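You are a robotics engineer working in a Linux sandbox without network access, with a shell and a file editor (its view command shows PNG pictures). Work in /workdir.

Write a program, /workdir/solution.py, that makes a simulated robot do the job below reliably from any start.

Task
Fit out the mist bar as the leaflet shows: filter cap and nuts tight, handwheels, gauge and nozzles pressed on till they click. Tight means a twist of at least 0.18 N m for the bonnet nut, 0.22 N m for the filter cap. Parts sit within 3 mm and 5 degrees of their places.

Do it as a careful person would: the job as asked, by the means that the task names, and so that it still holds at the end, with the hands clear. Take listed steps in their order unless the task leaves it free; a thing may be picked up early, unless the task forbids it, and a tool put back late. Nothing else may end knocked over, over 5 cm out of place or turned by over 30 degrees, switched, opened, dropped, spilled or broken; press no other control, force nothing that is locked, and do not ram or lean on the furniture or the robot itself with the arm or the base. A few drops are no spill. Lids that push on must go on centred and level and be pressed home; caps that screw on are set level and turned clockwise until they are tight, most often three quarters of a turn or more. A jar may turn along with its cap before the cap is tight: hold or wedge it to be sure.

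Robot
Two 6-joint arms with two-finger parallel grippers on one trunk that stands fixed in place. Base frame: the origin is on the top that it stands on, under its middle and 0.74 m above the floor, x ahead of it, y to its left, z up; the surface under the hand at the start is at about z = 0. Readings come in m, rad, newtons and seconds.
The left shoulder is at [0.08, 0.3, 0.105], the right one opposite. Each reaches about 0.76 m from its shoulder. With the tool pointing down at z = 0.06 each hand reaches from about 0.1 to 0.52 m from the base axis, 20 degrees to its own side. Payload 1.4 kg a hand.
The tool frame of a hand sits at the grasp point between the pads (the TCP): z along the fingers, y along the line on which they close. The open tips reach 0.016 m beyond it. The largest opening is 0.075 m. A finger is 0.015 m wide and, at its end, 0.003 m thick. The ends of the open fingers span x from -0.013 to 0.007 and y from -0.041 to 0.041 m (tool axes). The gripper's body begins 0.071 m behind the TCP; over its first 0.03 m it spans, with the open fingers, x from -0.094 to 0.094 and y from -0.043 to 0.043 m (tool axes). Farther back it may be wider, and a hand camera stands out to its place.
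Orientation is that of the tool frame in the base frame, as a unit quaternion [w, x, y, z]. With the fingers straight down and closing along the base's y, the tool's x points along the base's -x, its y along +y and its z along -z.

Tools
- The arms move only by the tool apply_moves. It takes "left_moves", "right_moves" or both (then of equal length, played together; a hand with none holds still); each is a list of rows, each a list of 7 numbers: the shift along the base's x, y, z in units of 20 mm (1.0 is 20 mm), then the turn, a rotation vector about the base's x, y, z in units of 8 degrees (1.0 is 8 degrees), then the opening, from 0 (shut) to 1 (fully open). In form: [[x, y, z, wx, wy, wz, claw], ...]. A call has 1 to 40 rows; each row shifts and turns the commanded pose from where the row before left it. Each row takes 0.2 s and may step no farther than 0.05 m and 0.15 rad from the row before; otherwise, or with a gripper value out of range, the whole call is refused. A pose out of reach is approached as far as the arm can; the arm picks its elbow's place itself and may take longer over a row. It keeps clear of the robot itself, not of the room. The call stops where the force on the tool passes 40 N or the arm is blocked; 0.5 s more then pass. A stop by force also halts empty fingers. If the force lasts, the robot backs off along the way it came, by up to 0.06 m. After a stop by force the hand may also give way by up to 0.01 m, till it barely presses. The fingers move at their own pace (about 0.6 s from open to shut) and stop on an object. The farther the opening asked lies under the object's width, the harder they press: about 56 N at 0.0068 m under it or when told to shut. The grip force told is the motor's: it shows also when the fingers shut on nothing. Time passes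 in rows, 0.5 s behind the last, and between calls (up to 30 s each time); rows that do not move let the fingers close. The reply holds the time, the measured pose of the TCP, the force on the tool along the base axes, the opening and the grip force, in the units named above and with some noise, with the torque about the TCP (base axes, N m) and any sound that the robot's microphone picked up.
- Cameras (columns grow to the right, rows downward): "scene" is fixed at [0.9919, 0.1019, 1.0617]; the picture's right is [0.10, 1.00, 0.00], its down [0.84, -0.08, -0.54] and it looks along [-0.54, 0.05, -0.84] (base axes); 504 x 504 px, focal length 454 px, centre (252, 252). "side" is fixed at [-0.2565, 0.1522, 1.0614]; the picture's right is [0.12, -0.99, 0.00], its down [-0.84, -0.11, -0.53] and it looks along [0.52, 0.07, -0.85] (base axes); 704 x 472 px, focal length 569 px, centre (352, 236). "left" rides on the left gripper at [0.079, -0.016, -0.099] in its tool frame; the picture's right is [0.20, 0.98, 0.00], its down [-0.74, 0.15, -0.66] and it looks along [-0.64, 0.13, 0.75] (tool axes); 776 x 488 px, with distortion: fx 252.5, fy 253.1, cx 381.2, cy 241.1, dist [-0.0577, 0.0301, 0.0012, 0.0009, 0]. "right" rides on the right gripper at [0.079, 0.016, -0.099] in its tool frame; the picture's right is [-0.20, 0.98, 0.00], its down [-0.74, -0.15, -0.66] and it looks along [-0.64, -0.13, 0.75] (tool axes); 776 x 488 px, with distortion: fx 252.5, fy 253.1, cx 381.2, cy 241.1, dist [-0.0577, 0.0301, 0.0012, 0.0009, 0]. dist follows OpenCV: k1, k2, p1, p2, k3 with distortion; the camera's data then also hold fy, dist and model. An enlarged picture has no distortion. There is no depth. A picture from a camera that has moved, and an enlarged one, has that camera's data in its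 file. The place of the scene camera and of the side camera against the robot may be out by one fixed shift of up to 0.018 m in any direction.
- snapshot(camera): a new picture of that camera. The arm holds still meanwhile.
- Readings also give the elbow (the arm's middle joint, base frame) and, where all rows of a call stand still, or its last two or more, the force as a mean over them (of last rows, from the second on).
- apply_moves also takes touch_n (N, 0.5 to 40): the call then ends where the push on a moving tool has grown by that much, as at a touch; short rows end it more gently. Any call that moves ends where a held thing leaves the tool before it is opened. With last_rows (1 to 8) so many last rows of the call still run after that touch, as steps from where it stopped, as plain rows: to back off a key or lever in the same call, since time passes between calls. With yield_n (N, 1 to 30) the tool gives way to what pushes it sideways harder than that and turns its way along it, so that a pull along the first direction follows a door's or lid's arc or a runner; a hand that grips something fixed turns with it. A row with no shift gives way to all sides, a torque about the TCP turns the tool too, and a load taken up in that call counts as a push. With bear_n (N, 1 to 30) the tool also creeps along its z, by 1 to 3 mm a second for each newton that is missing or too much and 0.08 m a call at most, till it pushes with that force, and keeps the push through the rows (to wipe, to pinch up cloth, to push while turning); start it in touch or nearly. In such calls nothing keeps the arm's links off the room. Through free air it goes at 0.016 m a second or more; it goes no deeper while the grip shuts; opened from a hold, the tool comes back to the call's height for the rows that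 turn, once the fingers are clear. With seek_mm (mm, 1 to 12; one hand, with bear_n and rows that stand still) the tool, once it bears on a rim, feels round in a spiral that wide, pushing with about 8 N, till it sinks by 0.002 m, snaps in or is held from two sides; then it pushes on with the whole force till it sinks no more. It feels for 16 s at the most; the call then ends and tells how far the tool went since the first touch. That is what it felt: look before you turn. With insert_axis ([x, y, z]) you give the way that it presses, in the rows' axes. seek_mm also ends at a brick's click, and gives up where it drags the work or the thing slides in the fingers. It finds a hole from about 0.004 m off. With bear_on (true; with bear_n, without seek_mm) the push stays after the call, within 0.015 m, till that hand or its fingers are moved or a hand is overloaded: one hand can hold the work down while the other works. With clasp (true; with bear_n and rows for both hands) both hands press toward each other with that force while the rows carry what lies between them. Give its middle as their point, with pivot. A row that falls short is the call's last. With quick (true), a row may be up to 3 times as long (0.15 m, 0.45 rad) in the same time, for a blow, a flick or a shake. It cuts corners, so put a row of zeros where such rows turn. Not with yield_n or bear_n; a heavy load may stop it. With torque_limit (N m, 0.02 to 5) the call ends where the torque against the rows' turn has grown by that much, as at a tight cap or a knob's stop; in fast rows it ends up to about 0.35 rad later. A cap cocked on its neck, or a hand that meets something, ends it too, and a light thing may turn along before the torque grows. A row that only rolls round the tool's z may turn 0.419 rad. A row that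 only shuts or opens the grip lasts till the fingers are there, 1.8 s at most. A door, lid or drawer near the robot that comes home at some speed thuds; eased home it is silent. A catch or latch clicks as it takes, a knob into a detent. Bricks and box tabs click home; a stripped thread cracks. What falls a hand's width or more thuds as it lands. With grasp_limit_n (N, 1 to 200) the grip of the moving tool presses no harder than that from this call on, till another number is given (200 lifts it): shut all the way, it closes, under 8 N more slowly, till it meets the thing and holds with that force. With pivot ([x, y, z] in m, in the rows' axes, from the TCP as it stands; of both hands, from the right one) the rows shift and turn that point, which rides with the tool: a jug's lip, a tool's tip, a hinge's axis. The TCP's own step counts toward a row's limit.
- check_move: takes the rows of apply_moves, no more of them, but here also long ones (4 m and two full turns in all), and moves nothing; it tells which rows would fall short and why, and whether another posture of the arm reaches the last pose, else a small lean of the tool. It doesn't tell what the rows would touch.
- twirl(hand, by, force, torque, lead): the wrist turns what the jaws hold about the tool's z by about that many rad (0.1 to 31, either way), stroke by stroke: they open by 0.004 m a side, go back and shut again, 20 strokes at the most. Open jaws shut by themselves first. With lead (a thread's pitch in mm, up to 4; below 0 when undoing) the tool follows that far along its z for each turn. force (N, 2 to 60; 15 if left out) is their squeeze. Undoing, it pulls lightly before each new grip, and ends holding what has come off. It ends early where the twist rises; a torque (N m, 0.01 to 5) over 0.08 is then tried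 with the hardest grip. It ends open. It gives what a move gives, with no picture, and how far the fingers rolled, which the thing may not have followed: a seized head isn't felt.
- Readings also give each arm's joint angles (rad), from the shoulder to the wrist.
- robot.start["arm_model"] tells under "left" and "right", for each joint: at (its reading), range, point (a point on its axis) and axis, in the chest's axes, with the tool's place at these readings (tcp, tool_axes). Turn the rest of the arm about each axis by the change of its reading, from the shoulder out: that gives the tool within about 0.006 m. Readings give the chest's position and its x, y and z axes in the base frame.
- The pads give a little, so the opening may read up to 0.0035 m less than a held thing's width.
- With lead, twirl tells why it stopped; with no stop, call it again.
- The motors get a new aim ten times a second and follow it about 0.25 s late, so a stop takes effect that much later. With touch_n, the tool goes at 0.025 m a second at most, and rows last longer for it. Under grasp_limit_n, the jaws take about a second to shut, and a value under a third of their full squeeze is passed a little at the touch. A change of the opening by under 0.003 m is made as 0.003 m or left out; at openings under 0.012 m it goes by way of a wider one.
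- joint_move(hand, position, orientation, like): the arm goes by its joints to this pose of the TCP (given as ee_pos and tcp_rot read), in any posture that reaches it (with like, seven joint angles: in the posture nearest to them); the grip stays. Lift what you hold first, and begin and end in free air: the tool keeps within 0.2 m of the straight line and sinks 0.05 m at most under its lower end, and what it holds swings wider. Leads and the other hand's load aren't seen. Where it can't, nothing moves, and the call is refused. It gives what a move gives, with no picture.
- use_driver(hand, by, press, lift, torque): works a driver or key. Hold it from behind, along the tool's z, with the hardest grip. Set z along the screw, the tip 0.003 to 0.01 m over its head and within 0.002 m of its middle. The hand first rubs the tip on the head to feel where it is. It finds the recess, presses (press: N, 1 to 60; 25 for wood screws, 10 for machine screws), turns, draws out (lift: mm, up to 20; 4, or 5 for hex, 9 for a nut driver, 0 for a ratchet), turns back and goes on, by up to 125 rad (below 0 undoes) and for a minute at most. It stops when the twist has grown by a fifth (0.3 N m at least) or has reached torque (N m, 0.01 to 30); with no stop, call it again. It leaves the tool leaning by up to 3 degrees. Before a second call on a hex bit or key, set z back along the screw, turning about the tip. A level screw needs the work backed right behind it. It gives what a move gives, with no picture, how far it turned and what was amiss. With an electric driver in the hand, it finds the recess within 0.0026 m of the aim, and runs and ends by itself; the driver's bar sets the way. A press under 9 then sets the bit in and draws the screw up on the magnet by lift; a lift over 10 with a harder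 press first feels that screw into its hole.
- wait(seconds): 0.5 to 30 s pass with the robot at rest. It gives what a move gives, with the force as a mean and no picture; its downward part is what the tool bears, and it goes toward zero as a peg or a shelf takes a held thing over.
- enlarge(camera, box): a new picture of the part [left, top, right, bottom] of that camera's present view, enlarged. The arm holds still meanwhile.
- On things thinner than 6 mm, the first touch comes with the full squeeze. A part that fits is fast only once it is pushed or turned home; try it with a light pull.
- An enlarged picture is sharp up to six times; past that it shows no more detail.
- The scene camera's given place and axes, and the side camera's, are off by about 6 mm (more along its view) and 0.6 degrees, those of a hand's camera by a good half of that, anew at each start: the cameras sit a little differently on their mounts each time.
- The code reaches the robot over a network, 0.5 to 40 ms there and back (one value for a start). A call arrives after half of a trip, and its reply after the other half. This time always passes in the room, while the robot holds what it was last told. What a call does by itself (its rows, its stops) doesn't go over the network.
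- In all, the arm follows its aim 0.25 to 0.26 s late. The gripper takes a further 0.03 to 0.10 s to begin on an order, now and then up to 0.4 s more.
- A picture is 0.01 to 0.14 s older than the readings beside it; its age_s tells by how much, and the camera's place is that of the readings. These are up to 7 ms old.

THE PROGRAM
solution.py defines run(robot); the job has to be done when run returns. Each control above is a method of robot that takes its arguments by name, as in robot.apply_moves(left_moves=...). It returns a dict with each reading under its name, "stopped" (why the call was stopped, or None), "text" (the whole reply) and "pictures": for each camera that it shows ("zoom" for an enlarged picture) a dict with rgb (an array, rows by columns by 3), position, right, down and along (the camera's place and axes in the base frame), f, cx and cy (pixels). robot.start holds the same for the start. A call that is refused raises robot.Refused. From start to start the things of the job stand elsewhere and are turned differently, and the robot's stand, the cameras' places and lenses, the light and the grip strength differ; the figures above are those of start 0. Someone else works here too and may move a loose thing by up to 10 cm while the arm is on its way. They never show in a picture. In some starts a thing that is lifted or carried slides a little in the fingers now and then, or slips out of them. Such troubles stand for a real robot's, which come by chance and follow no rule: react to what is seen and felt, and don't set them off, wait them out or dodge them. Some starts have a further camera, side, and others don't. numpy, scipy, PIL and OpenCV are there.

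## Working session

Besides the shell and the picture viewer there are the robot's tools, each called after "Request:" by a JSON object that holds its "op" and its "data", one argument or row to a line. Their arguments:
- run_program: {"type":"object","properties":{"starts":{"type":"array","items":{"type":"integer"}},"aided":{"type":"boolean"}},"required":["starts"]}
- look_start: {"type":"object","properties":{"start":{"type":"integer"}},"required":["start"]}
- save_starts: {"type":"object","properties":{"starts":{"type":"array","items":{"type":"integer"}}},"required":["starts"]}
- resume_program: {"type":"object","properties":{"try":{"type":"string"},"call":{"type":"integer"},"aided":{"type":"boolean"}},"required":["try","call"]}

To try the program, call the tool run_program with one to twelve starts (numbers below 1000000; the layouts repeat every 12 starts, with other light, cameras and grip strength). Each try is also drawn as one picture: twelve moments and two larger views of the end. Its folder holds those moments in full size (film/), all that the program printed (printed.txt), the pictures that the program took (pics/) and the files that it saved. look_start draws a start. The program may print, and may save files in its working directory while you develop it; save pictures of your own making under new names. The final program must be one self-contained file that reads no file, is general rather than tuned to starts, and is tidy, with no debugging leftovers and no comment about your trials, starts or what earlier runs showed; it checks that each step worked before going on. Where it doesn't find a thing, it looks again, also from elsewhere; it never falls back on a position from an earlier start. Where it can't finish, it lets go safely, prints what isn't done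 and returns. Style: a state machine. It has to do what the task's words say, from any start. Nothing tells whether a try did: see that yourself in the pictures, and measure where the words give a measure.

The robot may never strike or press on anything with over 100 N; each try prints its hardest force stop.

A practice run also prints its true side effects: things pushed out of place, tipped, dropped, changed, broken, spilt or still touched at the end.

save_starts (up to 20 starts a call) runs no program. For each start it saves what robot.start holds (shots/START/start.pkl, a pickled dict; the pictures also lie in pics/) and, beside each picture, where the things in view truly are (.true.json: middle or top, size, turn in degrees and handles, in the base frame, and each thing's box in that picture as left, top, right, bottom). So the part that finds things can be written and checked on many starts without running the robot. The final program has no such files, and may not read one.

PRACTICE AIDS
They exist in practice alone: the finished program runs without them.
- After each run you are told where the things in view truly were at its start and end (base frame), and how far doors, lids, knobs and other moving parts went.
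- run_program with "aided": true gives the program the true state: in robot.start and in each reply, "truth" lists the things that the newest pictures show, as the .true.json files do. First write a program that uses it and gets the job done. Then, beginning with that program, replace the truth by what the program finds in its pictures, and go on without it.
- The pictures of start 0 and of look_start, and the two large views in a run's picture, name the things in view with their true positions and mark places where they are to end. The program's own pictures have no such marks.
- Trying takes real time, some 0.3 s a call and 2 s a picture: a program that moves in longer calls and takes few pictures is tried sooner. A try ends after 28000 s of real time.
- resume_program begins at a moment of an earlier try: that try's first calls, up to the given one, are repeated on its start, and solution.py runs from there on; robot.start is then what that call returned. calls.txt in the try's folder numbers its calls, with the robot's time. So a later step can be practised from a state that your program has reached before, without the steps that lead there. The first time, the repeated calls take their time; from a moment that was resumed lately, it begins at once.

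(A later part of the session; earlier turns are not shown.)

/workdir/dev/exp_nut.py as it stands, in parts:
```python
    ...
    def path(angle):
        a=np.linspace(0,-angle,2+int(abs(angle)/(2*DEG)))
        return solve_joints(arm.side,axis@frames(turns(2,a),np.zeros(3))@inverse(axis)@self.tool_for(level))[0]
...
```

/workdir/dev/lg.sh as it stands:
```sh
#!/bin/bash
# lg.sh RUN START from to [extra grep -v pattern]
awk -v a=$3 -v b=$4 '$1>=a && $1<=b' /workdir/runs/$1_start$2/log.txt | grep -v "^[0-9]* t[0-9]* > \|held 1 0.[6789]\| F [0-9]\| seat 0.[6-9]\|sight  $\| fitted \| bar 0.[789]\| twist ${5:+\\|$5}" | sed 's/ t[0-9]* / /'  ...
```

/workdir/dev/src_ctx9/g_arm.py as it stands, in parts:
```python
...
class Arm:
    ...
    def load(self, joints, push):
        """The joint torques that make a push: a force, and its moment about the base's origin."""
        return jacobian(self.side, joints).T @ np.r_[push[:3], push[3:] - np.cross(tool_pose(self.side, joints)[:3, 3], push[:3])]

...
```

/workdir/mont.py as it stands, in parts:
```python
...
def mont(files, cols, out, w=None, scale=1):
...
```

```bash
cd /workdir && cat dev/see.py; ls runs/037_start12 | grep -E "^s(109[4-9]|110[0-5])"; python dev/see.py 037_start12 3 0.55 's1097_*' 's1105_*' 's1094*'; awk '$1>=1094 && $1<=1105' runs/037_start12/log.txt | cut -c1-130 | grep -v "> "; awk '$1>=378 && $1<=453' runs/037_start13/log.txt | cut -c1-130 | grep -v "> \|bar \|again" | head -40
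```

```text
"""see.py RUN cols scale pattern... : montage of debug shots"""
import sys,glob,os; sys.path.insert(0,'/workdir')
import cv2; from mont import mont
os.path.exists('/workdir/v/m.png') and os.remove('/workdir/v/m.png')
fs=[f for d in sys.argv[1].split(',') for p in sys.argv[4:] for f in sorted(glob.glob(f'/workdir/runs/{d}/s*{p}*.jpg'))]
mont([cv2.resize(cv2.imread(f),None,fx=float(sys.argv[3]),fy=float(sys.argv[3]),interpolation=cv2.INTER_AREA) for f in fs],int(sys.argv[2]),'/workdir/v/m.png')
s1094_fitted.jpg
s1094_seat.jpg
s1097_pick.jpg
s1105_pick.jpg
1094 t2197 seat 0.84 95 [-0.9 -2.7 0.1]
1094 t2197 fitted 0 0.903 106 [-1.1 -0.1 0.7 8.8 11. 0. ]
1094 t2197 INSPECT orange nozzle felt True seen True [0.8 -0.7 0.7] [-0.1 0.8] TRUE [1. 2.] z[ 35. 115.] yaw 171.0 tilt 1
1094 t2197 FITTED orange nozzle
1094 t2197 MOVE orange nozzle [417.3 -16.3 9.3] right tilt 97.5 h [0. 0. 69.1] skew 0 cost 22.8 table [156.4 137.2 7.3]
1097 t2204 again orange nozzle 0 0 0.192 [0. 0. 0.]
1097 t2204 again orange nozzle 0.012 0.749 0.715 [-8.1 -2.5 -1. ]
1097 t2204 seen [-7.8 -4.3 2.6] blur 0.944 arm off [9.2 4.5 -5.9 -37.7 41.8 27.4]
1098 t2210 down [-1.1 -0.6 -2.6 -3.2 6.4 1. ]
1099 t2211 gap 0 width 20 force 43 [2. 2.3 12.2 19.1 -17.4 -1. ]
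1099 t2211 MISSED
1102 t2215 again orange nozzle 0 0 0.506 [0. 0. 0.]
1102 t2215 again orange nozzle 0.012 0.769 0.669 [0.5 -1. 0.5]
1102 t2215 MOVE orange nozzle [408.8 -18.8 9.7] right tilt 97.5 h [0. 0. 65.3] skew 0 cost 25.5 table [112.1 118.5 7.3]
1105 t2219 again orange nozzle 0 0.575 0.781 [3.1 -0.5 -3.2]
1105 t2219 seen [3.6 -0.4 -5.2] blur 1 arm off [-2.3 0. 4.4 21.5 -24.4 1. ]
1105 t2219 no move for orange nozzle [array([412.0413, -19.4536,   5.2196])]
378 t721 seat 0.97 45 [0.1 1. -0.3]
378 t721 fitted 0 0.886 60.9 [-0.5 -0. -0.1 -8.6 -3.4 -0. ]
378 t721 INSPECT cartridge felt True seen True [0. -0.5 -0.1] [-0.5 -0.2] TRUE [-1. -8.] z[41. 99.] yaw 125.0 tilt 1
378 t721 FITTED cartridge
378 t721 MOVE cartridge [53.7 168.2 31.5] left tilt 30 h [0. 0. 44.] skew 0 cost 5.28 seat [70. 0. 40.5]
383 t732 seen [-1.5 -0.9 0.1] blur 1.18 arm off [1. 2.5 0.1 -10.3 11.9 5.9]
385 t735 seen [-2.5 -0.5 0.1] blur 1.17 arm off [1.7 -0.7 0. -3. -5.3 2.6]
386 t735 MOVE cartridge [51.4 167.8 31.5] left tilt 30 h [0. 0. 44.] skew 0 cost 6.15 seat [70. 0. 40.5]
390 t744 seen [2.1 1.5 1.1] blur 1.17 arm off [-2.6 -1.5 -0.7 5.1 -1.8 4.7]
391 t744 MOVE cartridge [53.4 169.2 32.5] left tilt 0 h [0. 0. 50.5] skew 0 cost 6.83 seat [70. 0. 40.5]
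395 t752 seen [-1.1 -1.9 -3.1] blur 1.06 arm off [0.2 2.1 3.3 -11.8 -5.1 -2.1]
396 t752 MOVE cartridge [52. 167.6 29.4] left tilt 30 h [0. 0. 44.] skew 0 cost 7.33 seat [70. 0. 40.5]
400 t760 seen [1.7 1.3 1.8] blur 1.16 arm off [-2. -2.2 -2.2 4.3 0.6 -5. ]
401 t760 MOVE cartridge [53.7 168.8 31.2] left tilt 7.5 h [0. 0. 44.] skew 0 cost 8.63 seat [70. 0. 40.5]
406 t773 seen [-0.9 0.1 1.5] blur 1.04 arm off [2.9 0.6 -1.7 1.6 -6.9 -2.7]
407 t773 MOVE cartridge [52.9 168.9 32.7] left tilt 30 h [0. 0. 50.5] skew 0 cost 9.46 seat [70. 0. 40.5]
411 t783 NOT THERE
415 t788 MOVE cartridge [53.7 175.2 29. ] left tilt 0 h [0. 0. 44.] skew 0 cost 10.5 seat [70. 0. 40.5]
421 t798 seen [-2.4 -7.8 -0.1] blur 1.05 arm off [2.4 7.5 0.1 7.5 -11.2 5.1]
422 t798 MOVE cartridge [51.1 167.3 28.9] left tilt 7.5 h [0. 0. 44.] skew 0 cost 8.95 seat [70. 0. 40.5]
426 t804 seen [-0.2 1.8 1.5] blur 1.05 arm off [-0.5 -1.3 -2.3 5.1 4.3 3.3]
427 t804 MOVE cartridge [51. 168.9 30.4] left tilt -45 h [0. 0. 44.] skew 0 cost 6.07 table [186.4 -66.3 0. ]
432 t820 seen [2. 0.4 -3. ] blur 1 arm off [-1.9 -0.2 0.9 -14.7 1.3 -3.1]
433 t820 MOVE cartridge [53. 169.6 27.4] left tilt -37.5 h [0. 0. 44.] skew 0 cost 7 table [186.4 -66.3 0. ]
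438 t836 seen [-1.2 -1.1 0.2] blur 0.995 arm off [0.6 2.3 -0.9 -2.8 7.7 2.3]
439 t836 MOVE cartridge [51.9 168.5 27.6] right tilt 52.5 h [0. 0. 44.] skew 0 cost 8.71 seat [70. 0. 40.5]
447 t859 seen [3.1 8.6 3.5] blur 1.51 arm off [-4.8 -9.7 -6.9 -0.1 -2.7 2.7]
448 t859 MOVE cartridge [55.1 177.1 31. ] right tilt 52.5 h [0. 0. 44.] skew 0 cost 5.49 seat [70. 0. 40.5]
452 t866 seen [3. -0.1 0.4] blur 1.43 arm off [-2.7 -0. 0.2 1.3 -2.8 0.6]
453 t866 MOVE cartridge [58. 177. 31.4] right tilt -52.5 h [0. 0. 50.5] skew 0 cost 7.98 table [211.4 -66.4 0. ]
453 t866 GIVE UP ['cartridge', 'bonnet nut', 'handwheel']
453 t866 MOVE bonnet nut [224.6 198.9 8.2] left tilt 0 h [0. 0. 10.7] skew 0 cost 0.642 seat [210. 0. 57.]Traceback (most recent call last):
  File "/workdir/dev/see.py", line 6, in <module>
    mont([cv2.resize(cv2.imread(f),None,fx=float(sys.argv[3]),fy=float(sys.argv[3]),interpolation=cv2.INTER_AREA) for f in fs],int(sys.argv[2]),'/workdir/v/m.png')
    ~~~~^^^^^^^^^^^^^^^^^^^^^^^^^^^^^^^^^^^^^^^^^^^^^^^^^^^^^^^^^^^^^^^^^^^^^^^^^^^^^^^^^^^^^^^^^^^^^^^^^^^^^^^^^^^^^^^^^^^^^^^^^^^^^^^^^^^^^^^^^^^^^^^^^^^^^^^^^^^
  File "/workdir/mont.py", line 5, in mont
    H=max(i.shape[0] for i in ims); W=max(i.shape[1] for i in ims)
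ValueError: max() iterable argument is empty
```

View /workdir/v/m.png

```text
The path /workdir/v/m.png does not exist. Please provide a valid path.
```

```bash
cd /workdir && python - <<'EOF'
import cv2,glob
from mont import mont
fs=['runs/037_start12/s1097_pick.jpg','runs/037_start12/s1105_pick.jpg','runs/037_start13/s0383_pick.jpg','runs/037_start13/s0395_pick.jpg']
mont([cv2.resize(cv2.imread(f),None,fx=.7,fy=.7,interpolation=cv2.INTER_AREA) for f in fs],2,'v/m.png')
EOF
cat src/f_room.py | sed -n 1,100p
```

```text
# ---------------------------------------------------------------- clearance

def balls_along(start, end, radius, last=None):
    """Balls (middle and radius, from mm) that fill a rod or a cone."""
    last = radius if last is None else last
    count = 1 + math.ceil(norm(np.subtract(end, start)) / max(0.55 * (radius + last), 3.5))
    return np.linspace([*start, radius], [*end, last], count) * MM


FINGER_BALLS = np.concatenate([
    balls_along((6.5, 1.5, 14.5), (6.5, 2.5, -5), 1.6, 2.6), balls_along((0, 1.5, 14.5), (-3, 2.5, -5), 1.6, 2.6),
    balls_along((-6.5, 1.5, 14.5), (-23, 2.5, -5), 1.6, 2.6), balls_along((5, 4, -10), (4, 6, -25), 4, 6),
    balls_along((-25, 4, -10), (-36, 6, -25), 4, 6), balls_along((-10, 4, -10), (-16, 6, -25), 4, 6),
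    balls_along((2, 9, -35), (0, 15, -54), 9, 14), balls_along((-44, 8, -36), (-88, 8, -60), 8, 7),
    balls_along((-25, 15, -52), (-60, 15, -56), 14, 12), balls_along((6, 27, -60), (-88, 22, -61), 6)])
PALM_BALLS = np.concatenate([
    *(balls_along((x, -34, -80), (x, 34, -80), 14) for x in (-6, -32, -58, -81)),
    balls_along((-44, 0, -105), (-44, 0, -150), 31), balls_along((-80, 0, -100), (-80, 0, -106), 17)])
CAMERA_BALLS = np.concatenate([balls_along((-5, 4, -119), (72, 15, -112), 7), [[0.086, 0.017, -0.108, 0.016]]])
ARM_BALLS = ((1, balls_along((0, 0, 60), (0, 0, 264), 42)), (2, balls_along((-55, 0, 30), (-60, 0, 245), 36)),
             (3, balls_along((0, 0, 0), (0, 0, 74), 40)))


def hand_balls(side, gap):
    finger = FINGER_BALLS + [0, gap / 2, 0, 0]
    return np.r_[finger, finger * [1, -1, 1, 1], PALM_BALLS, CAMERA_BALLS * [1, -SIDES[side], 1, 1]]


def part_balls(kind):
    """Balls that roughly fill a part."""
    balls = []
    for radius, low, high in kind.solids[0].drums:
        size = np.clip((high - low) / 2, 3 * MM, radius)
        turn = np.arange(10) * math.pi / 5 if radius - size > 1.5 * MM else np.zeros(1)
        for z in np.linspace(min(low + size, (low + high) / 2), max(high - size, (low + high) / 2), math.ceil((high - low) / size / 1.5)):
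            out = (radius - size) * (len(turn) > 1)
            balls += [(out * math.cos(a), out * math.sin(a), z, radius - out) for a in turn]
    return np.array(balls)


def placed(poses, balls):
    """Balls carried to each of the poses."""
    middles = balls[:, :3] @ np.swapaxes(poses[..., :3, :3], -1, -2) + poses[..., None, :3, 3]
    return np.concatenate([middles, np.broadcast_to(balls[:, 3:], middles.shape[:-1] + (1,))], -1)


def arm_balls(side, joints, tool_balls):
    poses = link_poses(side, joints)
    return np.concatenate([placed(poses[-1], tool_balls)] + [placed(poses[i], balls) for i, balls in ARM_BALLS], -2)


class Obstacle:
    """A box (three half sizes) or a drum about its z (radius and half height), with a margin for doubt."""

    def __init__(self, pose, half, margin=0.0):
        self.pose, self.half, self.margin = pose, np.array(half, float), margin
        self.extent = np.abs(pose[:3, :3]) @ self.half[[0, -2, -1]] + margin

    def distance(self, points):
        local = (points - self.pose[:3, 3]) @ self.pose[:3, :3]
        if len(self.half) == 2:
            local = np.c_[np.hypot(local[:, 0], local[:, 1]), local[:, 2]]
        over = np.abs(local) - self.half
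        return np.linalg.norm(np.maximum(over, 0), axis=1) + np.minimum(over.max(1), 0) - self.margin


def obstacles_of(body, margin=0.0):
    found = []
    for solid in body.solids:
        pose = body.pose @ solid.pose
        if isinstance(solid, Hull):
            found.append(Obstacle(pose @ frame(None, solid.middle), np.ptp(solid.corners, axis=0) / 2, margin))
        else:
            found += [Obstacle(pose @ frame(None, (0, 0, (low + high) / 2)), (radius, (high - low) / 2), margin)
                      for radius, low, high in solid.drums]
    return found


def clearance(balls, obstacles, most=0.03):
    """The least distance between each set of balls and the obstacles, up to `most`."""
    flat = balls.reshape(-1, 4)
    least = np.full(len(flat), most)
    low, high = (flat[:, :3] - flat[:, 3:] - most).T.copy(), (flat[:, :3] + flat[:, 3:] + most).T.copy()
    lowest, highest = low.min(1), high.max(1)
    for obstacle in obstacles:
        a, b = obstacle.pose[:3, 3] - obstacle.extent, obstacle.pose[:3, 3] + obstacle.extent
        if (b < lowest).any() or (a > highest).any():
            continue
        near = np.flatnonzero((low[0] < b[0]) & (high[0] > a[0]) & (low[1] < b[1]) & (high[1] > a[1]) & (low[2] < b[2]))
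        if len(near):
            least[near] = np.minimum(least[near], obstacle.distance(flat[near, :3]) - flat[near, 3])
    return least.reshape(balls.shape[:-1]).min(-1)


def height_over_table(balls):
    return (balls[..., 2] - balls[..., 3]).min(-1)
```

View /workdir/v/m.png

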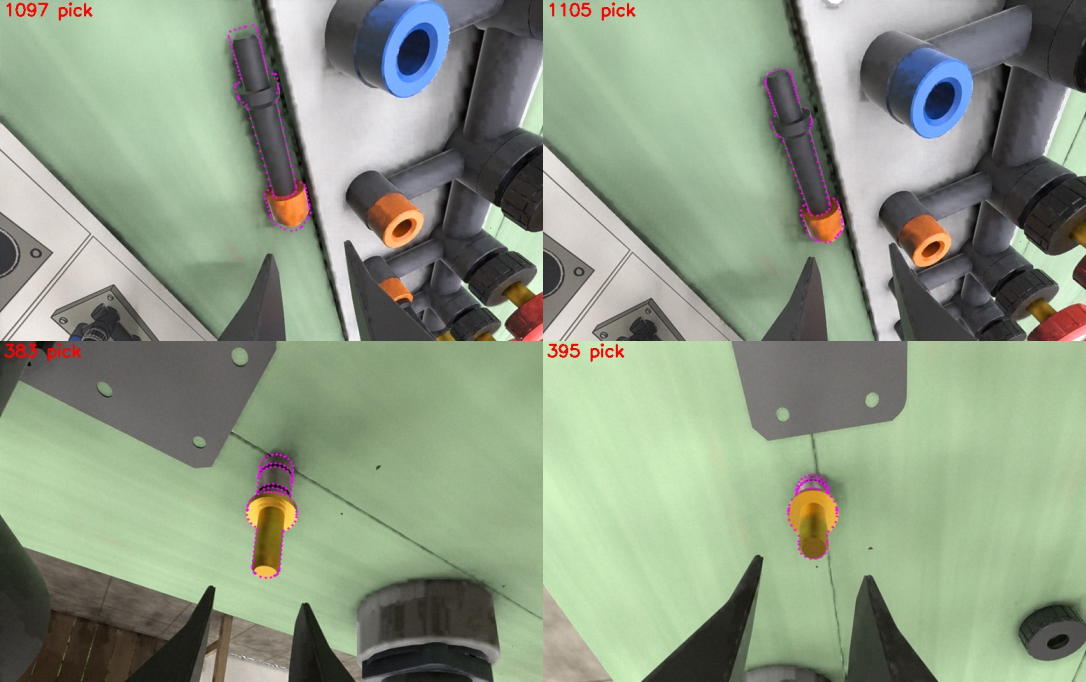

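```bash
cd /workdir && cat src/g_arm.py src/i_plan.py
```

```text
# ---------------------------------------------------------------- arms

VERBOSE = False  #D
OPEN = 0.075
FAST, SLOW = 0.04, 0.01
STIFFNESS = np.array([80.0, 80, 80, 10, 10, 10])
FRICTION, FRICTION_PER_LOAD = np.array([8, 5, 9, 10, 12, 11]) * MM, np.array([2, 2, 1.5, 7, 7, 7]) * MM
FLEX = np.array([1.1, 1.0, 3.0, 5.0]) * MM
PLAY, SAG = np.array([3.5, 1, 0.4, 1, 1, 1.6]) * MM, np.array([0, -2, -2, -2, 0, 0]) * MM


class Calibration:
    """A Kalman filter for the place of the bar, and for each arm's joint offsets, camera mount and give under load."""

    def __init__(self):
        self.state = np.r_[np.zeros(3), np.zeros(12), FLEX, np.zeros(12), FLEX]
        self.loosen()

    def loosen(self):
        arm = [0.01, 0.012, 0.02, 0.03, 0.03, 0.06] + [0.004] * 3 + [0.006] * 3 + [0.0004, 0.0005, 0.003, 0.003]
        self.doubt = np.diag(np.r_[0.02, 0.02, 0.06, arm, arm] ** 2)

    @staticmethod
    def span(side):
        return np.arange(16) + (3 if side == "left" else 19)

    def bar(self, state=None):
        x, y, yaw = (self.state if state is None else state)[:3]
        return frame(rot_z(yaw), (x, y, 0))

    def slopes(self, pose_of):
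        """How a pose, given as a function of the state, changes with it."""
        pose = pose_of(self.state)
        return np.array([step_between(pose, pose_of(self.state + step)) for step in np.eye(len(self.state)) * 1e-6]).T / 1e-6

    def learn(self, view, solids, seen, others, noise, guess=None):
        """Fits solids to a view; `seen` gives their pose as a function of the state. Returns the fit if it is sound."""
        pose, slopes = seen(self.state), self.slopes(seen)
        doubt = slopes @ self.doubt @ slopes.T + noise
        reach = np.clip(2.5 * math.sqrt(np.linalg.eigvalsh(doubt[:3, :3])[-1]), 2 * MM, 0.014)
        fit = Fit(view, Body(solids, pose), others, doubt, reach, guess(pose, reach) if guess else None)
        if fit.match < 0.45 or fit.points < 30:
            return None
        softening = np.linalg.inv(np.eye(6) + fit.knowledge @ noise)
        self.doubt = np.linalg.inv(np.linalg.inv(self.doubt) + slopes.T @ softening @ fit.knowledge @ slopes)
        self.doubt = (self.doubt + self.doubt.T) / 2
        self.state = self.state + self.doubt @ slopes.T @ softening @ fit.evidence
        return fit


class Arm:
    """One arm. Poses and joint angles are the true ones as far as the calibration knows them; the aim that is
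    sent to the motors leads them by each joint's sag, friction and play."""

    def __init__(self, robot, side, calibration):
        self.robot, self.side, self.calibration = robot, side, calibration
        self.lens = robot.start["pictures"][side]
        self.read, self.play = None, np.zeros(6)
        self.stickiness, self.push = np.ones(6), np.zeros(6)
        self.take(robot.start)
        self.aim, self.opening, self.adrift, self.heard = self.read.copy(), OPEN, False, ""
        self.mount = inverse(tool_pose(side, self.read)) @ picture_pose(self.lens)
        self.held, self.failures = None, []

    def take(self, reply):
        """Keeps the readings of a reply."""
        side, sign = self.side, -SIDES[self.side]
        q = reply[side + "_joint angles"]
        rough = np.array([sign * q[0], q[1], q[3], q[4], sign * (q[5] - math.pi / 2), sign * q[6]])
        slopes = jacobian(side, rough)[:3]
        read = rough + slopes.T @ np.linalg.solve(slopes @ slopes.T + 0.12 ** 2 * np.eye(3), reply[side + "_ee_pos"] - tool_pose(side, rough)[:3, 3])
        if self.read is not None:
            self.play = np.clip(self.play - (read - self.read), -PLAY, PLAY)
        self.read, self.gap = read, reply[side + "_finger_gap"]
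        self.wrench = np.r_[reply[side + "_contact_force"], reply[side + "_torque"]]
        self.reply = reply

    def bias(self, torques, state=None):
        """How far the joints are beyond their readings when they bear these torques."""
        own = (self.calibration.state if state is None else state)[self.calibration.span(self.side)]
        return own[:6] + np.r_[0, own[12:], 0] * torques

    def true(self, reading, state=None):
        return reading + self.bias(gravity(self.side, reading), state)

    @property
    def joints(self):
        return self.read + self.play + self.bias(gravity(self.side, self.read) - torques_for(self.side, self.read, self.push))

    @property
    def pose(self):
        return tool_pose(self.side, self.joints)

    def camera_in_tool(self, state=None):
        state = self.calibration.state if state is None else state
        return stepped(self.mount, state[self.calibration.span(self.side)[6:12]])

    def camera(self, reading, state=None):
        return tool_pose(self.side, self.true(reading, state)) @ self.camera_in_tool(state)

    def rows_to(self, aims):
        rows, last = [], self.aim
        for aim in aims:
            span = step_between(*tool_pose(self.side, np.array([last, aim])))
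            count = 1 + int(max(norm(span[:3]) / 0.042, norm(span[3:]) / 0.13, np.abs(aim - last).max() / 0.2))
            poses = tool_pose(self.side, np.linspace(last, aim, count + 1))
            rows += [np.r_[step_between(a, b) / np.repeat([0.02, 8 * DEG], 3), self.opening / OPEN].tolist()
                     for a, b in zip(poses, poses[1:])]
            last = aim
        return rows

    def solve(self, poses):
        """The joint angles for tool poses, and how far inside the motors' ranges they are (below 0: out of reach)."""
        joints, beyond = solve_joints(self.side, poses)
        return joints, self.inside(joints) - beyond

    def inside(self, joints):
        reading = joints - self.bias(0)
        return np.minimum(reading - LOWEST, HIGHEST - reading).min(-1)

    def raised(self, tools, by):
        """Tool poses so much higher. Far out they also turn as the arm does about its shoulder, to stay within reach."""
        out = (tools[..., :3, 3] - shoulder(self.side)) * [1, 1, 0]
        far, swing = np.linalg.norm(out, axis=-1), np.arctan2(out[..., 1], out[..., 0])
        turn = turns(2, swing) @ turns(1, -by / far * np.interp(far, (0.58, 0.66), (0, 1))) @ turns(2, -swing)
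        return frames(turn @ tools[..., :3, :3], tools[..., :3, 3] + by * UP)

    def anchor(self):
        """Tells the motors their aim outright, as after a call that was cut short it is unknown."""
        pose = tool_pose(self.side, self.aim)
        turn = np.roll(Rotation.from_matrix(pose[:3, :3]).as_quat(), 1)
        with contextlib.suppress(self.robot.Refused):
            self.take(self.robot.joint_move(hand=self.side, position=pose[:3, 3].tolist(), orientation=turn.tolist(),
                                            like=self.reply[self.side + "_joint angles"]))
            self.adrift = False

    def send(self, aims, opening=None, **options):
        """Plays aims (joint angles as read) as rows. Tells whether all of them were played."""
        if self.adrift:
            self.anchor()
        aims = np.clip(aims, LOWEST - [0, 0, 0.07, 0, 0, 0], HIGHEST)
        self.opening = self.opening if opening is None else float(np.clip(opening, 0, OPEN))
        rows, self.aim = self.rows_to(aims), aims[-1]
        for first in range(0, len(rows), 40):
            reply = self.robot.apply_moves(**{self.side + "_moves": rows[first:first + 40]}, **options)
            self.take(reply)
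            self.heard += " ".join(line for line in reply["text"].splitlines() if "heard" in line)
            if reply["stopped"] or "out of reach" in reply["text"]:
                note('cut short:', reply['stopped'], [l for l in reply['text'].splitlines() if 'reach' in l])  #D
                self.aim, self.adrift, self.push = self.read.copy(), True, np.zeros(6)
                return False
        return True

    def reaches(self, path):
        """Asks the robot whether it would follow a path of joint angles without meeting itself."""
        if self.adrift:
            self.anchor()
        rows = self.rows_to([joints - self.bias(gravity(self.side, joints)) for joints in path])
        return "every row is in reach" in self.robot.check_move(**{self.side + "_moves": rows[:40]})["text"]

    def follow(self, *legs, rest=2, free=True, push=(0,) * 6, **options):
        """Goes along legs, each a path of joint angles and its pace in metres a row, while its push (a force, and
        its moment about the base's origin) changes to the one given. In free air it learns the joints' friction."""
        goals, push = [self.joints], np.array(push, float)
        for path, pace in legs:
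            goals += list(eased(self.side, np.r_[goals[-1:], np.atleast_2d(path)], pace))
        ramp = 1 + int(norm(push[:3] - self.push[:3]) / 3)
        goals += goals[-1:] * max(ramp + 1 - len(goals), 0)
        aims, last, turned, way, slack = [], goals[0], goals[0], np.zeros(6), -self.play
        for row, goal in enumerate(goals[1:], 1):
            moved = np.abs(goal - last) > 1.5 * MM
            turned = np.where(moved & (np.sign(goal - last) != way), last, turned)
            way, last = np.where(moved, np.sign(goal - last), way), np.where(moved, goal, last)
            slack = np.where(way == 0, slack, way * PLAY)
            load = torques_for(self.side, goal, self.push + (push - self.push) * min(row / ramp, 1))
            borne = gravity(self.side, goal) - load
            friction = self.friction(borne)
            aims.append(goal - self.bias(borne) + SAG + slack + way * friction + load / STIFFNESS)
        self.push = push
        played = self.send(aims + aims[-1:] * rest + [aims[-1] - way * friction], **options)
        short = (goals[-1] - self.joints) * (np.abs(goals[-1] - turned) > 12 * MM) * np.abs(way)
        note('   short', short * 1e3, 'way', way.astype(int), 'free' if free else '') if VERBOSE else 0  #D
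        if played and free and goals[-1][2] > 1.1 and legs and legs[-1][1] < FAST:
            self.stickiness = np.clip(self.stickiness * (1 + 0.08 * way * np.clip(short, -8 * MM, 8 * MM) / friction), 0.7, 1.4)
        return played

    def exerted(self):  #D
        return np.linalg.lstsq(jacobian(self.side, self.joints).T, STIFFNESS * (self.aim - self.read - SAG), rcond=1e-3)[0]  #D
  #D
    def dip(self, point, depth):
        """Lowers a point of the tool by the shoulder joint alone, step by step till it is there or stands on something.
        The other joints stick and keep it on its way."""
        top, first, slope = carry(self.pose, point)[2], self.joints[1], -self.slopes(point)[2, 1]
        friction, aim = self.friction(gravity(self.side, self.read))[1], self.aim.copy()
        aim[1] = self.read[1] + SAG[1] + 0.7 * friction
        for _ in range(16):
            sunk = top - carry(self.pose, point)[2]
            wrist_gave, shoulder_lags = (self.joints[1] - first) * slope - sunk, ((aim - self.read - SAG)[1] - 1.25 * friction) * slope
            if depth - sunk < 0.6 * MM or wrist_gave > 1.3 * MM or shoulder_lags > 3 * MM:
                break
            aim[1] += np.clip(0.85 * (depth - sunk), 1.2 * MM, 3 * MM) / slope
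            if not self.send([aim] * 2):
                return
        note('   dip', depth * 1e3, 'left', (depth - sunk) * 1e3, 'gave', wrist_gave * 1e3, 'calls', _, 'lead', (aim - self.read - SAG)[1] / friction)  #D
        aim[1] = self.read[1] + SAG[1]
        self.send([aim])

    def friction(self, torques):
        """By how much the aim has to lead each joint to move it while it bears these torques."""
        return (FRICTION + FRICTION_PER_LOAD * np.abs(torques)) * self.stickiness

    def slopes(self, point):
        """How a point of the tool moves with each joint."""
        slopes = jacobian(self.side, self.joints)
        return slopes[:3] + np.cross(slopes[3:].T, self.pose[:3, :3] @ point).T

    def line_to(self, pose, start=None):
        """The joint angles along a straight line to a pose of the tool."""
        start = self.pose if start is None else start
        span = step_between(start, pose)
        count = 1 + int(max(norm(span[:3]) / 0.004, norm(span[3:]) / 0.04))
        return solve_joints(self.side, np.array([stepped(start, span * (i + 1) / count) for i in range(count)]))[0]

    def go(self, pose, pace=0.015, **options):
        return self.follow((self.line_to(pose), pace), **options)

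    def unswung(self, pose, point):
        """A pose, leaned a little about a point of the tool where that spares a move of the base joint, which has much play."""
        swing, wrist, pivot = self.joints[0], carry(pose, -TCP), carry(pose, point)
        sideways = np.array([-math.sin(swing), math.cos(swing), 0])
        axis = np.cross(wrist - pivot, sideways)
        lean = -axis * ((wrist - shoulder(self.side)) @ sideways) / (axis @ axis)
        return frame(rot_vec(lean), pivot) @ shifted(pose, -pivot) if norm(lean) < 1.3 * DEG else pose

    def nudge(self, point, goal, within):
        """Turns the wrist, which moves more finely than the arm, till a dip would take a point of the tool to a goal."""
        misses = [np.inf] * 2
        for _ in range(6):
            slopes, miss = self.slopes(point), goal - carry(self.pose, point)
            turn = np.linalg.solve(slopes[:, [1, 3, 4]].T @ slopes[:, [1, 3, 4]] + 0.01 ** 2 * np.eye(3), slopes[:, [1, 3, 4]].T @ miss)[1:]
            misses.append(norm((miss - slopes[:, 1] * miss[2] / slopes[2, 1])[:2]))
            if misses[-1] < within or misses[-1] > 0.9 * misses[-3] > 2 * within:
                break
            if not self.follow((self.joints + np.r_[0, 0, 0, np.clip(turn, -0.03, 0.03), 0], FAST)):
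                break
        return misses[-1] < within

    def grip(self, opening, **options):
        """Works the fingers while the arm stands still."""
        self.send([self.aim] * 3, opening, **options)

    def look(self, points=None, margin=0.01, closest=6):
        """A picture from the hand, enlarged on some points (`closest` times at most) if any are given."""
        height, width = self.lens["rgb"].shape[:2]
        reading = self.read + self.play
        pose = self.camera(reading)
        low, high = np.zeros(2), np.array([width, height], float)
        if points is not None:
            local = carry(inverse(pose), np.atleast_2d(points))
            depth = np.maximum(local[:, 2:], 0.03)
            slope = np.clip(local[:, :2] / depth, -1.5, 1.5)
            square = (slope ** 2).sum(1, keepdims=True)
            k1, k2 = self.lens["dist"][:2]
            pixels = slope * (1 + k1 * square + k2 * square ** 2) * self.lens["f"] + [self.lens["cx"], self.lens["cy"]]
            rim = margin / depth * self.lens["f"]
            first, last = (pixels - rim).min(0), (pixels + rim).max(0)
            half = high / 2 * np.clip(((last - first) / high).max(), 1 / closest, 1)
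            middle = np.clip((first + last) / 2, half, high - half)
            low, high = np.maximum(middle - half, 0), np.minimum(middle + half, high)
        reply = self.robot.enlarge(camera=self.side, box=[*map(float, low), *map(float, high)])
        view = View(reply["pictures"]["zoom"], pose)
        view.arm, view.reading, view.gap, view.zoom = self, reading, self.gap, width / (high - low)[0]
        return view


def pushing(point, force):
    """A downward push at a point."""
    return -force * np.r_[UP, np.cross(point, UP)]


def eased(side, path, pace):
    """The rows that lead along a path of joint angles, beginning and ending gently."""
    travel = np.linalg.norm(np.diff(tool_pose(side, path)[:, :3, 3], axis=0), axis=1)
    along = np.r_[0, np.cumsum(np.maximum(travel, 0.3 * np.linalg.norm(np.diff(path, axis=0), axis=1)) + 1e-9)]
    count = math.ceil(along[-1] / pace) + 2 * (along[-1] > pace)
    steps = np.minimum(np.minimum(np.arange(count) + 1, count - np.arange(count)), 3)
    return np.array([np.interp(np.cumsum(steps) / steps.sum() * along[-1], along, angles) for angles in path.T]).T


def picture_pose(picture):
    axes = np.c_[picture["right"], picture["down"], picture["along"]]
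    return frame(Rotation.from_matrix(axes).as_matrix(), picture["position"])


# ---------------------------------------------------------------- routes

PARKED = np.array([0, -0.72, 1.85, 1.44, 0, 0])


class Room:
    """What one arm has to keep clear of."""

    def __init__(self, scene, arm, leave_out=()):
        self.scene, self.arm, self.side = scene, arm, arm.side
        other = scene.other(arm)
        links = link_poses(other.side, other.joints)
        robot = [Body(STAND, np.eye(4)), Body(ARM_FOOT, frame(None, shoulder(other.side) * [1, 1, 0])),
                 Body(PALM + WRIST + fingers(OPEN), links[-1])] + [Body(solids, links[i]) for i, solids in LIMBS]
        self.robot = [obstacle for body in robot for obstacle in obstacles_of(body, 3 * MM)]
        self.foot = obstacles_of(Body(ARM_FOOT, frame(None, shoulder(arm.side) * [1, 1, 0])), 3 * MM)
        bar = scene.bar
        self.things = obstacles_of(Body(BAR, bar)) + obstacles_of(Body(HOSE + WALL, bar), 3 * MM)
        for thing in scene.fitted:
            self.things += [] if thing in leave_out else obstacles_of(Body(thing.solids, bar @ thing.pose))
        for thing in scene.loose:
            self.things += [] if thing in leave_out else obstacles_of(thing, 0.6 * thing.blur + 2 * MM * (thing.kind is LEAFLET))
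        if not scene.all_of(LEAFLET):
            self.things += obstacles_of(Body(LEAFLET.solids, bar @ at_mm(40, 150)), 0.04) + obstacles_of(Body(LEAFLET.solids, bar @ at_mm(40, 220)), 0.06)

    def from_robot(self, joints, tool_balls):
        """The clearance between the hand and the rest of the robot."""
        links = link_poses(self.side, joints)
        hand = placed(links[-1], tool_balls)
        local = (hand[..., :3] - links[1][..., None, :3, 3]) @ links[1][..., :3, :3]
        local[..., 2] -= np.clip(local[..., 2], 0, 0.26)
        own = (np.linalg.norm(local, axis=-1) - hand[..., 3] - 0.05).min(-1)
        return np.minimum(own, np.minimum(clearance(hand, self.foot, 0.05), clearance(arm_balls(self.side, joints, tool_balls), self.robot, 0.05)))

    def clear(self, joints, tool_balls):
        """The clearance of each set of joint angles from things, and its height over the table."""
        balls = arm_balls(self.side, joints, tool_balls)
        return (np.minimum(clearance(balls, self.things), self.from_robot(joints, tool_balls)),
                height_over_table(balls[..., :len(tool_balls), :]) - self.scene.floor)

    def tool_balls(self):
        arm = self.arm
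        balls = hand_balls(self.side, max(arm.gap, arm.opening))
        return np.r_[balls, placed(arm.held.in_tool, part_balls(arm.held.kind))] if arm.held else balls

    def route(self, start, goal):
        """Joint angles to pass on a free way between two sets of them, or None."""
        balls, chance = self.tool_balls(), np.random.default_rng(0)
        ends = np.array([start, goal])
        spare, places = np.minimum(*self.clear(ends, balls)), tool_pose(self.side, ends)[:, :3, 3]

        def free(a, b):
            joints = np.linspace(a, b, 2 + int(np.abs(b - a) @ [40, 40, 35, 20, 15, 10]))
            away = np.linalg.norm(tool_pose(self.side, joints)[:, None, :3, 3] - places, axis=-1)
            needed = np.minimum((spare - 1.5 * MM + 0.15 * away).min(1), 0.022)
            return (np.minimum(*self.clear(joints, balls)) > needed).all()

        if free(start, goal):
            return [goal]
        exits = [[], []]
        for attempt in range(70):
            for end, found, others in zip(ends, exits, exits[::-1]):
                via = end - [0, 0.12 * (attempt + 1), 0, 0, 0, 0] if attempt < 4 else (
                    end + (PARKED * [0, 1, 1, 1, 1, 1] + end * [1, 0, 0, 0, 0, 0] - end) * chance.uniform(0, 0.9)
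                    + chance.normal(size=6) * [0.2, 0.15, 0.3, 0.2, 0.2, 0.3] - [0, 0.1, 0.15, 0, 0, 0])
                via = np.clip(via, LOWEST + 0.08, HIGHEST - 0.08)
                if free(end, via):
                    found.append(via)
                    for across in [ends[int(found is exits[0])]] + others[-3:]:
                        if free(via, across):
                            path = [via, across] if found is exits[0] else [across, via]
                            return [q for q in path if q is not start and norm(q - start) > 1e-9 and norm(q - goal) > 1e-9] + [goal]
        return None

    def permits(self, path):
        """Tells whether the arm may follow a path of joint angles. Near its own body the robot is asked."""
        return self.from_robot(path, self.tool_balls()).min() > 0.04 or self.arm.reaches(path)

    def travel(self, goal, **options):
        """Takes the arm to joint angles by a free way. Tells whether it got there."""
        vias = self.route(self.arm.joints, goal)
        if vias is None or not self.permits(np.concatenate([np.linspace(a, b, 9)[1:] for a, b in zip([self.arm.joints] + vias, vias)])):
            return False
        return self.arm.follow(*((via, FAST) for via in vias), **options)

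    def outlooks(self, chance, count=400):
        """Postures, high and clear of everything, from which the hand may look at the table."""
        joints = chance.uniform([-1.7, -0.6, 0.6, 0.6, -0.7, -1.9], [1.7, 1.0, 2.3, 1.45, 0.7, 1.9], (count, 6))
        joints = joints[tool_pose(self.side, joints)[:, 2, 2] < -0.45]
        beside, height = self.clear(joints, self.tool_balls())
        return joints[(beside > 0.028) & (height > 0.025) & (height + self.scene.floor > 0.1)]

    def camera_view(self, joints):
        return View(self.arm.lens, tool_pose(self.side, joints) @ self.arm.camera_in_tool())
```

```bash
cd /workdir && cat > dev/t70.py <<'EOF'
import pickle,sys,collections,re
for s in range(12,24):
    L=pickle.load(open(f'/workdir/runs/{sys.argv[1]}_start{s}/log.pkl','rb'))['log']
    c=collections.Counter(); bad=[]
    for e in L:
        if e['name']=='check_move':
            t=e['r']['text']; ok='every row is in reach' in t; c[ok]+=1
            if not ok: bad.append((e['n'],t))
    st=[(e['n'],e['r']['stopped']) for e in L if e['r'].get('stopped')]
    print(s,dict(c),[n for n,_ in bad],st[:4])
    if s==13:
        for n,t in bad[-3:]: print(n,t[:420])
EOF
python dev/t70.py 037 | cut -c1-450
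```

```text
12 {True: 27} [] []
13 {True: 43, False: 16} [315, 320, 325, 331, 346, 386, 391, 396, 401, 407, 422, 427, 433, 439, 448, 453] []
439 left hand would fall short: row 5, 6, 7, 8, 9 (row 5: the arm would meet the robot's body; short by 0.004 m and 0.0 rad; no clear posture reaches the last pose from here)
448 right hand would fall short: row 4, 5, 6, 7, 8 (row 4: the arm would meet the robot's body; short by 0.004 m and 0.0 rad; no clear posture reaches the last pose from here)
453 right hand would fall short: row 5, 6, 7, 8, 9 (row 5: the arm would meet the robot's body; short by 0.004 m and 0.0 rad; no clear posture reaches the last pose from here)
14 {True: 31, False: 1} [682] []
15 {True: 34} [] [(132, 'stopped in row 18 (right hand): the held thing left the tool; the commanded pose is now the measured one')]
16 {True: 16} [] []
17 {True: 20} [] []
18 {True: 16} [] []
19 {True: 41, False: 7} [332, 335, 373, 376, 509, 511, 1204] []
20 {True: 13} [] []
21 {True: 16, False: 1} [56] []
22 {True: 26, False: 2} [193, 195] []
23 {True: 37, False: 10} [920, 922, 940, 942, 944, 963, 967, 969, 971, 973] []
```

```bash
cd /workdir && f(){ echo "=== $1"; dev/lg.sh 037 $1 $2 $3 "dip \|again\|bar \|seat \|no move\|seen \[$4" | cut -c1-120; }; f 15 100 241 "\|sight\|nudged" | head -50; f 17 68 160 "\|sight\|nudged" | head -40
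```

```text
=== 15
110 INSPECT filter screen felt True seen True [0.4 -0.3 -0.4] [0.1 0. ] TRUE [-5.  7.] z[ 40. 102.] yaw 79.0 tilt 0
110 FITTED filter screen
127 ring tip [0.1 0.5 -1.7]
129 gap 4 width 4.6 force 23 [-0.1 -0. 0.1 0.1 0.3 0.1]
132 cut short: stopped in row 18 (right hand): the held thing left the tool; the commanded pose is now the measured one 
132 LOST 0
164 ring tip [-0.3 0.5 -2.4]
166 gap 5.6 width 4.6 force 25.9 [0. -0.1 0.1 -0.4 -0.1 -0.1]
166 MISSED
186 ring tip [-1.3 1. -3.2]
188 gap 4.3 width 4.6 force 21.4 [-0. 0. 0. -0. -0. -0.]
199 ring over [0.3 -0.6 24. 4.7 -66.8] far [0.1 -1. -0. ] TRUE [-6.  7.] z[88. 98.] yaw 1.0 tilt 176
202 ring down [0.2 -0.6 19.7 10.9 -61.8] tip 0.317
208 INSPECT sealing ring felt False seen False [0. 0. 0.] [0. 0.] TRUE [-6.  7.] z[69. 92.] yaw 1.0 tilt 161
208 LOOSEN
241 GIVE UP ['sealing ring', 'filter cap']
=== 17
68 known 7 []
74 down [0. 0.1 -1. 0.8 0.7 0.7]
75 gap 29.9 width 30.6 force 21.2 [-0. 0. -0.1 0.2 0.2 -0.8]
97 dipped [-0.4 0. 39.9 24.2 -16.3] depth 5.56
112 INSPECT filter screen felt True seen True [0. -0.3 3.7] [0.7 -0.6] TRUE [-4. -1.] z[ 40. 102.] yaw -58.0 tilt 0
124 INSPECT filter screen felt False seen True [0. 0.2 6.7] [-0.2 0.3] TRUE [-4. -1.] z[ 40. 102.] yaw -58.0 tilt 0
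136 INSPECT filter screen felt False seen True [-0.3 0.5 6.2] [-0. -0.3] TRUE [-5. -2.] z[ 40. 102.] yaw -57.0 tilt 0
148 INSPECT filter screen felt False seen True [-0.2 0.4 6.1] [0.3 0.1] TRUE [-4. -1.] z[ 40. 102.] yaw -58.0 tilt 0
160 INSPECT filter screen felt False seen True [-0.2 0.5 6.2] [0.5 -0.2] TRUE [-4. -1.] z[ 40. 102.] yaw -57.0 tilt 0
160 GIVE UP ['filter screen', 'sealing ring', 'filter cap']
```

```bash
cd /workdir && awk '$1>=86 && $1<=124' runs/037_start17/log.txt | grep -v "> " | cut -c1-110 | head -42; ls runs/037_start17/s0[01]*jpg | xargs -n1 basename | tr '\n' ' '; echo; ls runs/037_start15/s0[12]*jpg | xargs -n1 basename | tr '\n' ' '
```

```text
88 t197 nudged [-0.2 -0.2 51.3 -1.4 -9.7]
96 t205    dip 11.3 left -0.0665 gave 0.436 calls 8 lead 1.32
97 t205 dipped [-0.4 0. 39.9 24.2 -16.3] depth 5.56
98 t209 F 0 [-0.5 -2. 33.4 -6.3 4.6] [-2.3 3.6 -4.8] 
99 t212 F 0 [-0.5 -1.9 23.5 -1.1 3.7] [-0.3 1.2 -1.7] 
100 t214 F 0 [-0.3 -1.9 17.5 -8. 5.1] [0.1 0.7 -2.7] 
101 t216 F 0 [-0.6 -1.8 9.2 0.7 3.4] [-4.3 6.9 -5.8] 
102 t218 F 0 [-0.1 -1.8 4.6 0.8 3.1] [-4.1 6.4 -4.9] 
103 t220 F 0 [-0.4 -1.6 2.9 -1.8 3. ] [-0.3 1.2 -1.5] 
104 t222 F 0 [-0.3 -1.4 2.9 -1.8 3.5] [-2.4 3.8 -4.1] 
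105 t223 F 4 [-0.5 -1.2 1. 2. 2.4] [-2.1 3.3 -6.4] 
106 t225 F 4 [-0.4 -1.2 0.8 1.8 2.5] [-4. 6.2 -9. ] 
107 t227 F 8 [-0.3 -1.1 0.4 -0. 2.5] [-2.2 3.5 -11.3] 
108 t229 F 12 [-0.5 -1. 0.8 -1. 2.3] [-2.2 3.3 -15.4] 
112 t235 seat 0.64 39 [-1.4 -0.4 -2.4]
112 t235 fitted 0 0.8 124 [-0.2 -0.2 3.7 16.6 1. 0. ]
112 t235 INSPECT filter screen felt True seen True [0. -0.3 3.7] [0.7 -0.6] TRUE [-4. -1.] z[ 40. 102.] yaw -5
115 t244 F 0 [0.2 -0. 4.3 -5.4 4. ] [-0.6 -0.8 -1.4] 
116 t245 F 4 [0.6 0.7 5.2 -8.2 1.3] [0.9 -2.3 -4.5] 
117 t247 F 8 [0.5 0.9 5.7 -2.8 -0.3] [-4. 4.1 -12.3] 
118 t248 F 12 [0.3 1.2 5.5 -2.2 -1.8] [-2.8 2.8 -15.2] 
120 t250 held 1 0.63 82 [-0.1 -0.1 0.9 -0.1 7.1 0. ]
120 t250 seat 0.66 54 [0.6 -0.8 -0.9]
120 t250 sight [-0.8 1.1 3.6 5.5 -7. ] TRUE [-4. -1.] z[ 40. 102.] yaw -58.0 tilt 0
124 t256 seat 0.68 43 [0.4 -0.8 -1.7]
124 t256 fitted 0 0.809 125 [0.2 0.1 3.1 -5.2 1.3 0. ]
124 t256 INSPECT filter screen felt False seen True [0. 0.2 6.7] [-0.2 0.3] TRUE [-4. -1.] z[ 40. 102.] yaw -5
s0073_pick.jpg s0077_held.jpg s0080_held.jpg s0080_seat.jpg s0082_held.jpg s0082_seat.jpg s0112_fitted.jpg s0112_seat.jpg s0120_held.jpg s0120_seat.jpg s0124_fitted.jpg s0124_seat.jpg s0132_held.jpg s0132_seat.jpg s0136_fitted.jpg s0136_seat.jpg s0144_held.jpg s0144_seat.jpg s0148_fitted.jpg s0148_seat.jpg s0156_held.jpg s0156_seat.jpg s0160_fitted.jpg s0160_seat.jpg s0165_pick.jpg s0169_held.jpg s0172_held.jpg s0172_seat.jpg s0197_fitted.jpg s0197_seat.jpg 
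s0110_fitted.jpg s0110_seat.jpg s0113_pick.jpg s0128_tip.jpg s0131_held.jpg s0150_pick.jpg s0165_tip.jpg s0172_pick.jpg s0175_pick.jpg s0187_tip.jpg s0190_held.jpg s0193_held.jpg s0193_seat.jpg s0195_held.jpg s0195_seat.jpg s0203_held.jpg s0203_seat.jpg s0204_held.jpg s0204_seat.jpg s0208_fitted.jpg s0208_seat.jpg s0213_pick.jpg s0217_pick.jpg s0221_pick.jpg s0225_pick.jpg s0229_pick.jpg s0233_pick.jpg s0237_pick.jpg s0241_pick.jpg s0246_pick.jpg s0250_held.jpg s0254_held.jpg s0254_seat.jpg s0275_fitted.jpg s0275_seat.jpg s0278_pick.jpg s0282_held.jpg s0285_held.jpg s0285_seat.jpg s0289_held.jpg s0289_seat.jpg 
```

```bash
cd /workdir && cat > dev/sm.py <<'EOF'
"""sm.py RUN cols scale start:name ... : montage of debug shots"""
import sys,glob,os; sys.path.insert(0,'/workdir')
import cv2; from mont import mont
os.path.exists('/workdir/v/m.png') and os.remove('/workdir/v/m.png')
ims=[]
for a in sys.argv[4:]:
    s,ns=a.split(':')
    for n in ns.split(','):
        num=''.join(c for c in n if c.isdigit()); tag=n[len(num):]
        for f in sorted(glob.glob(f'/workdir/runs/{sys.argv[1]}_start{s}/s{int(num):04d}_{tag}*.jpg')):
            ims.append(cv2.resize(cv2.imread(f),None,fx=float(sys.argv[3]),fy=float(sys.argv[3]),interpolation=cv2.INTER_AREA))
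mont(ims,int(sys.argv[2]),'/workdir/v/m.png')
EOF
python dev/sm.py 037 4 0.48 17:112,124 15:128,131,165,187,203h,204h,208f,213
```

```text
(no output)
```

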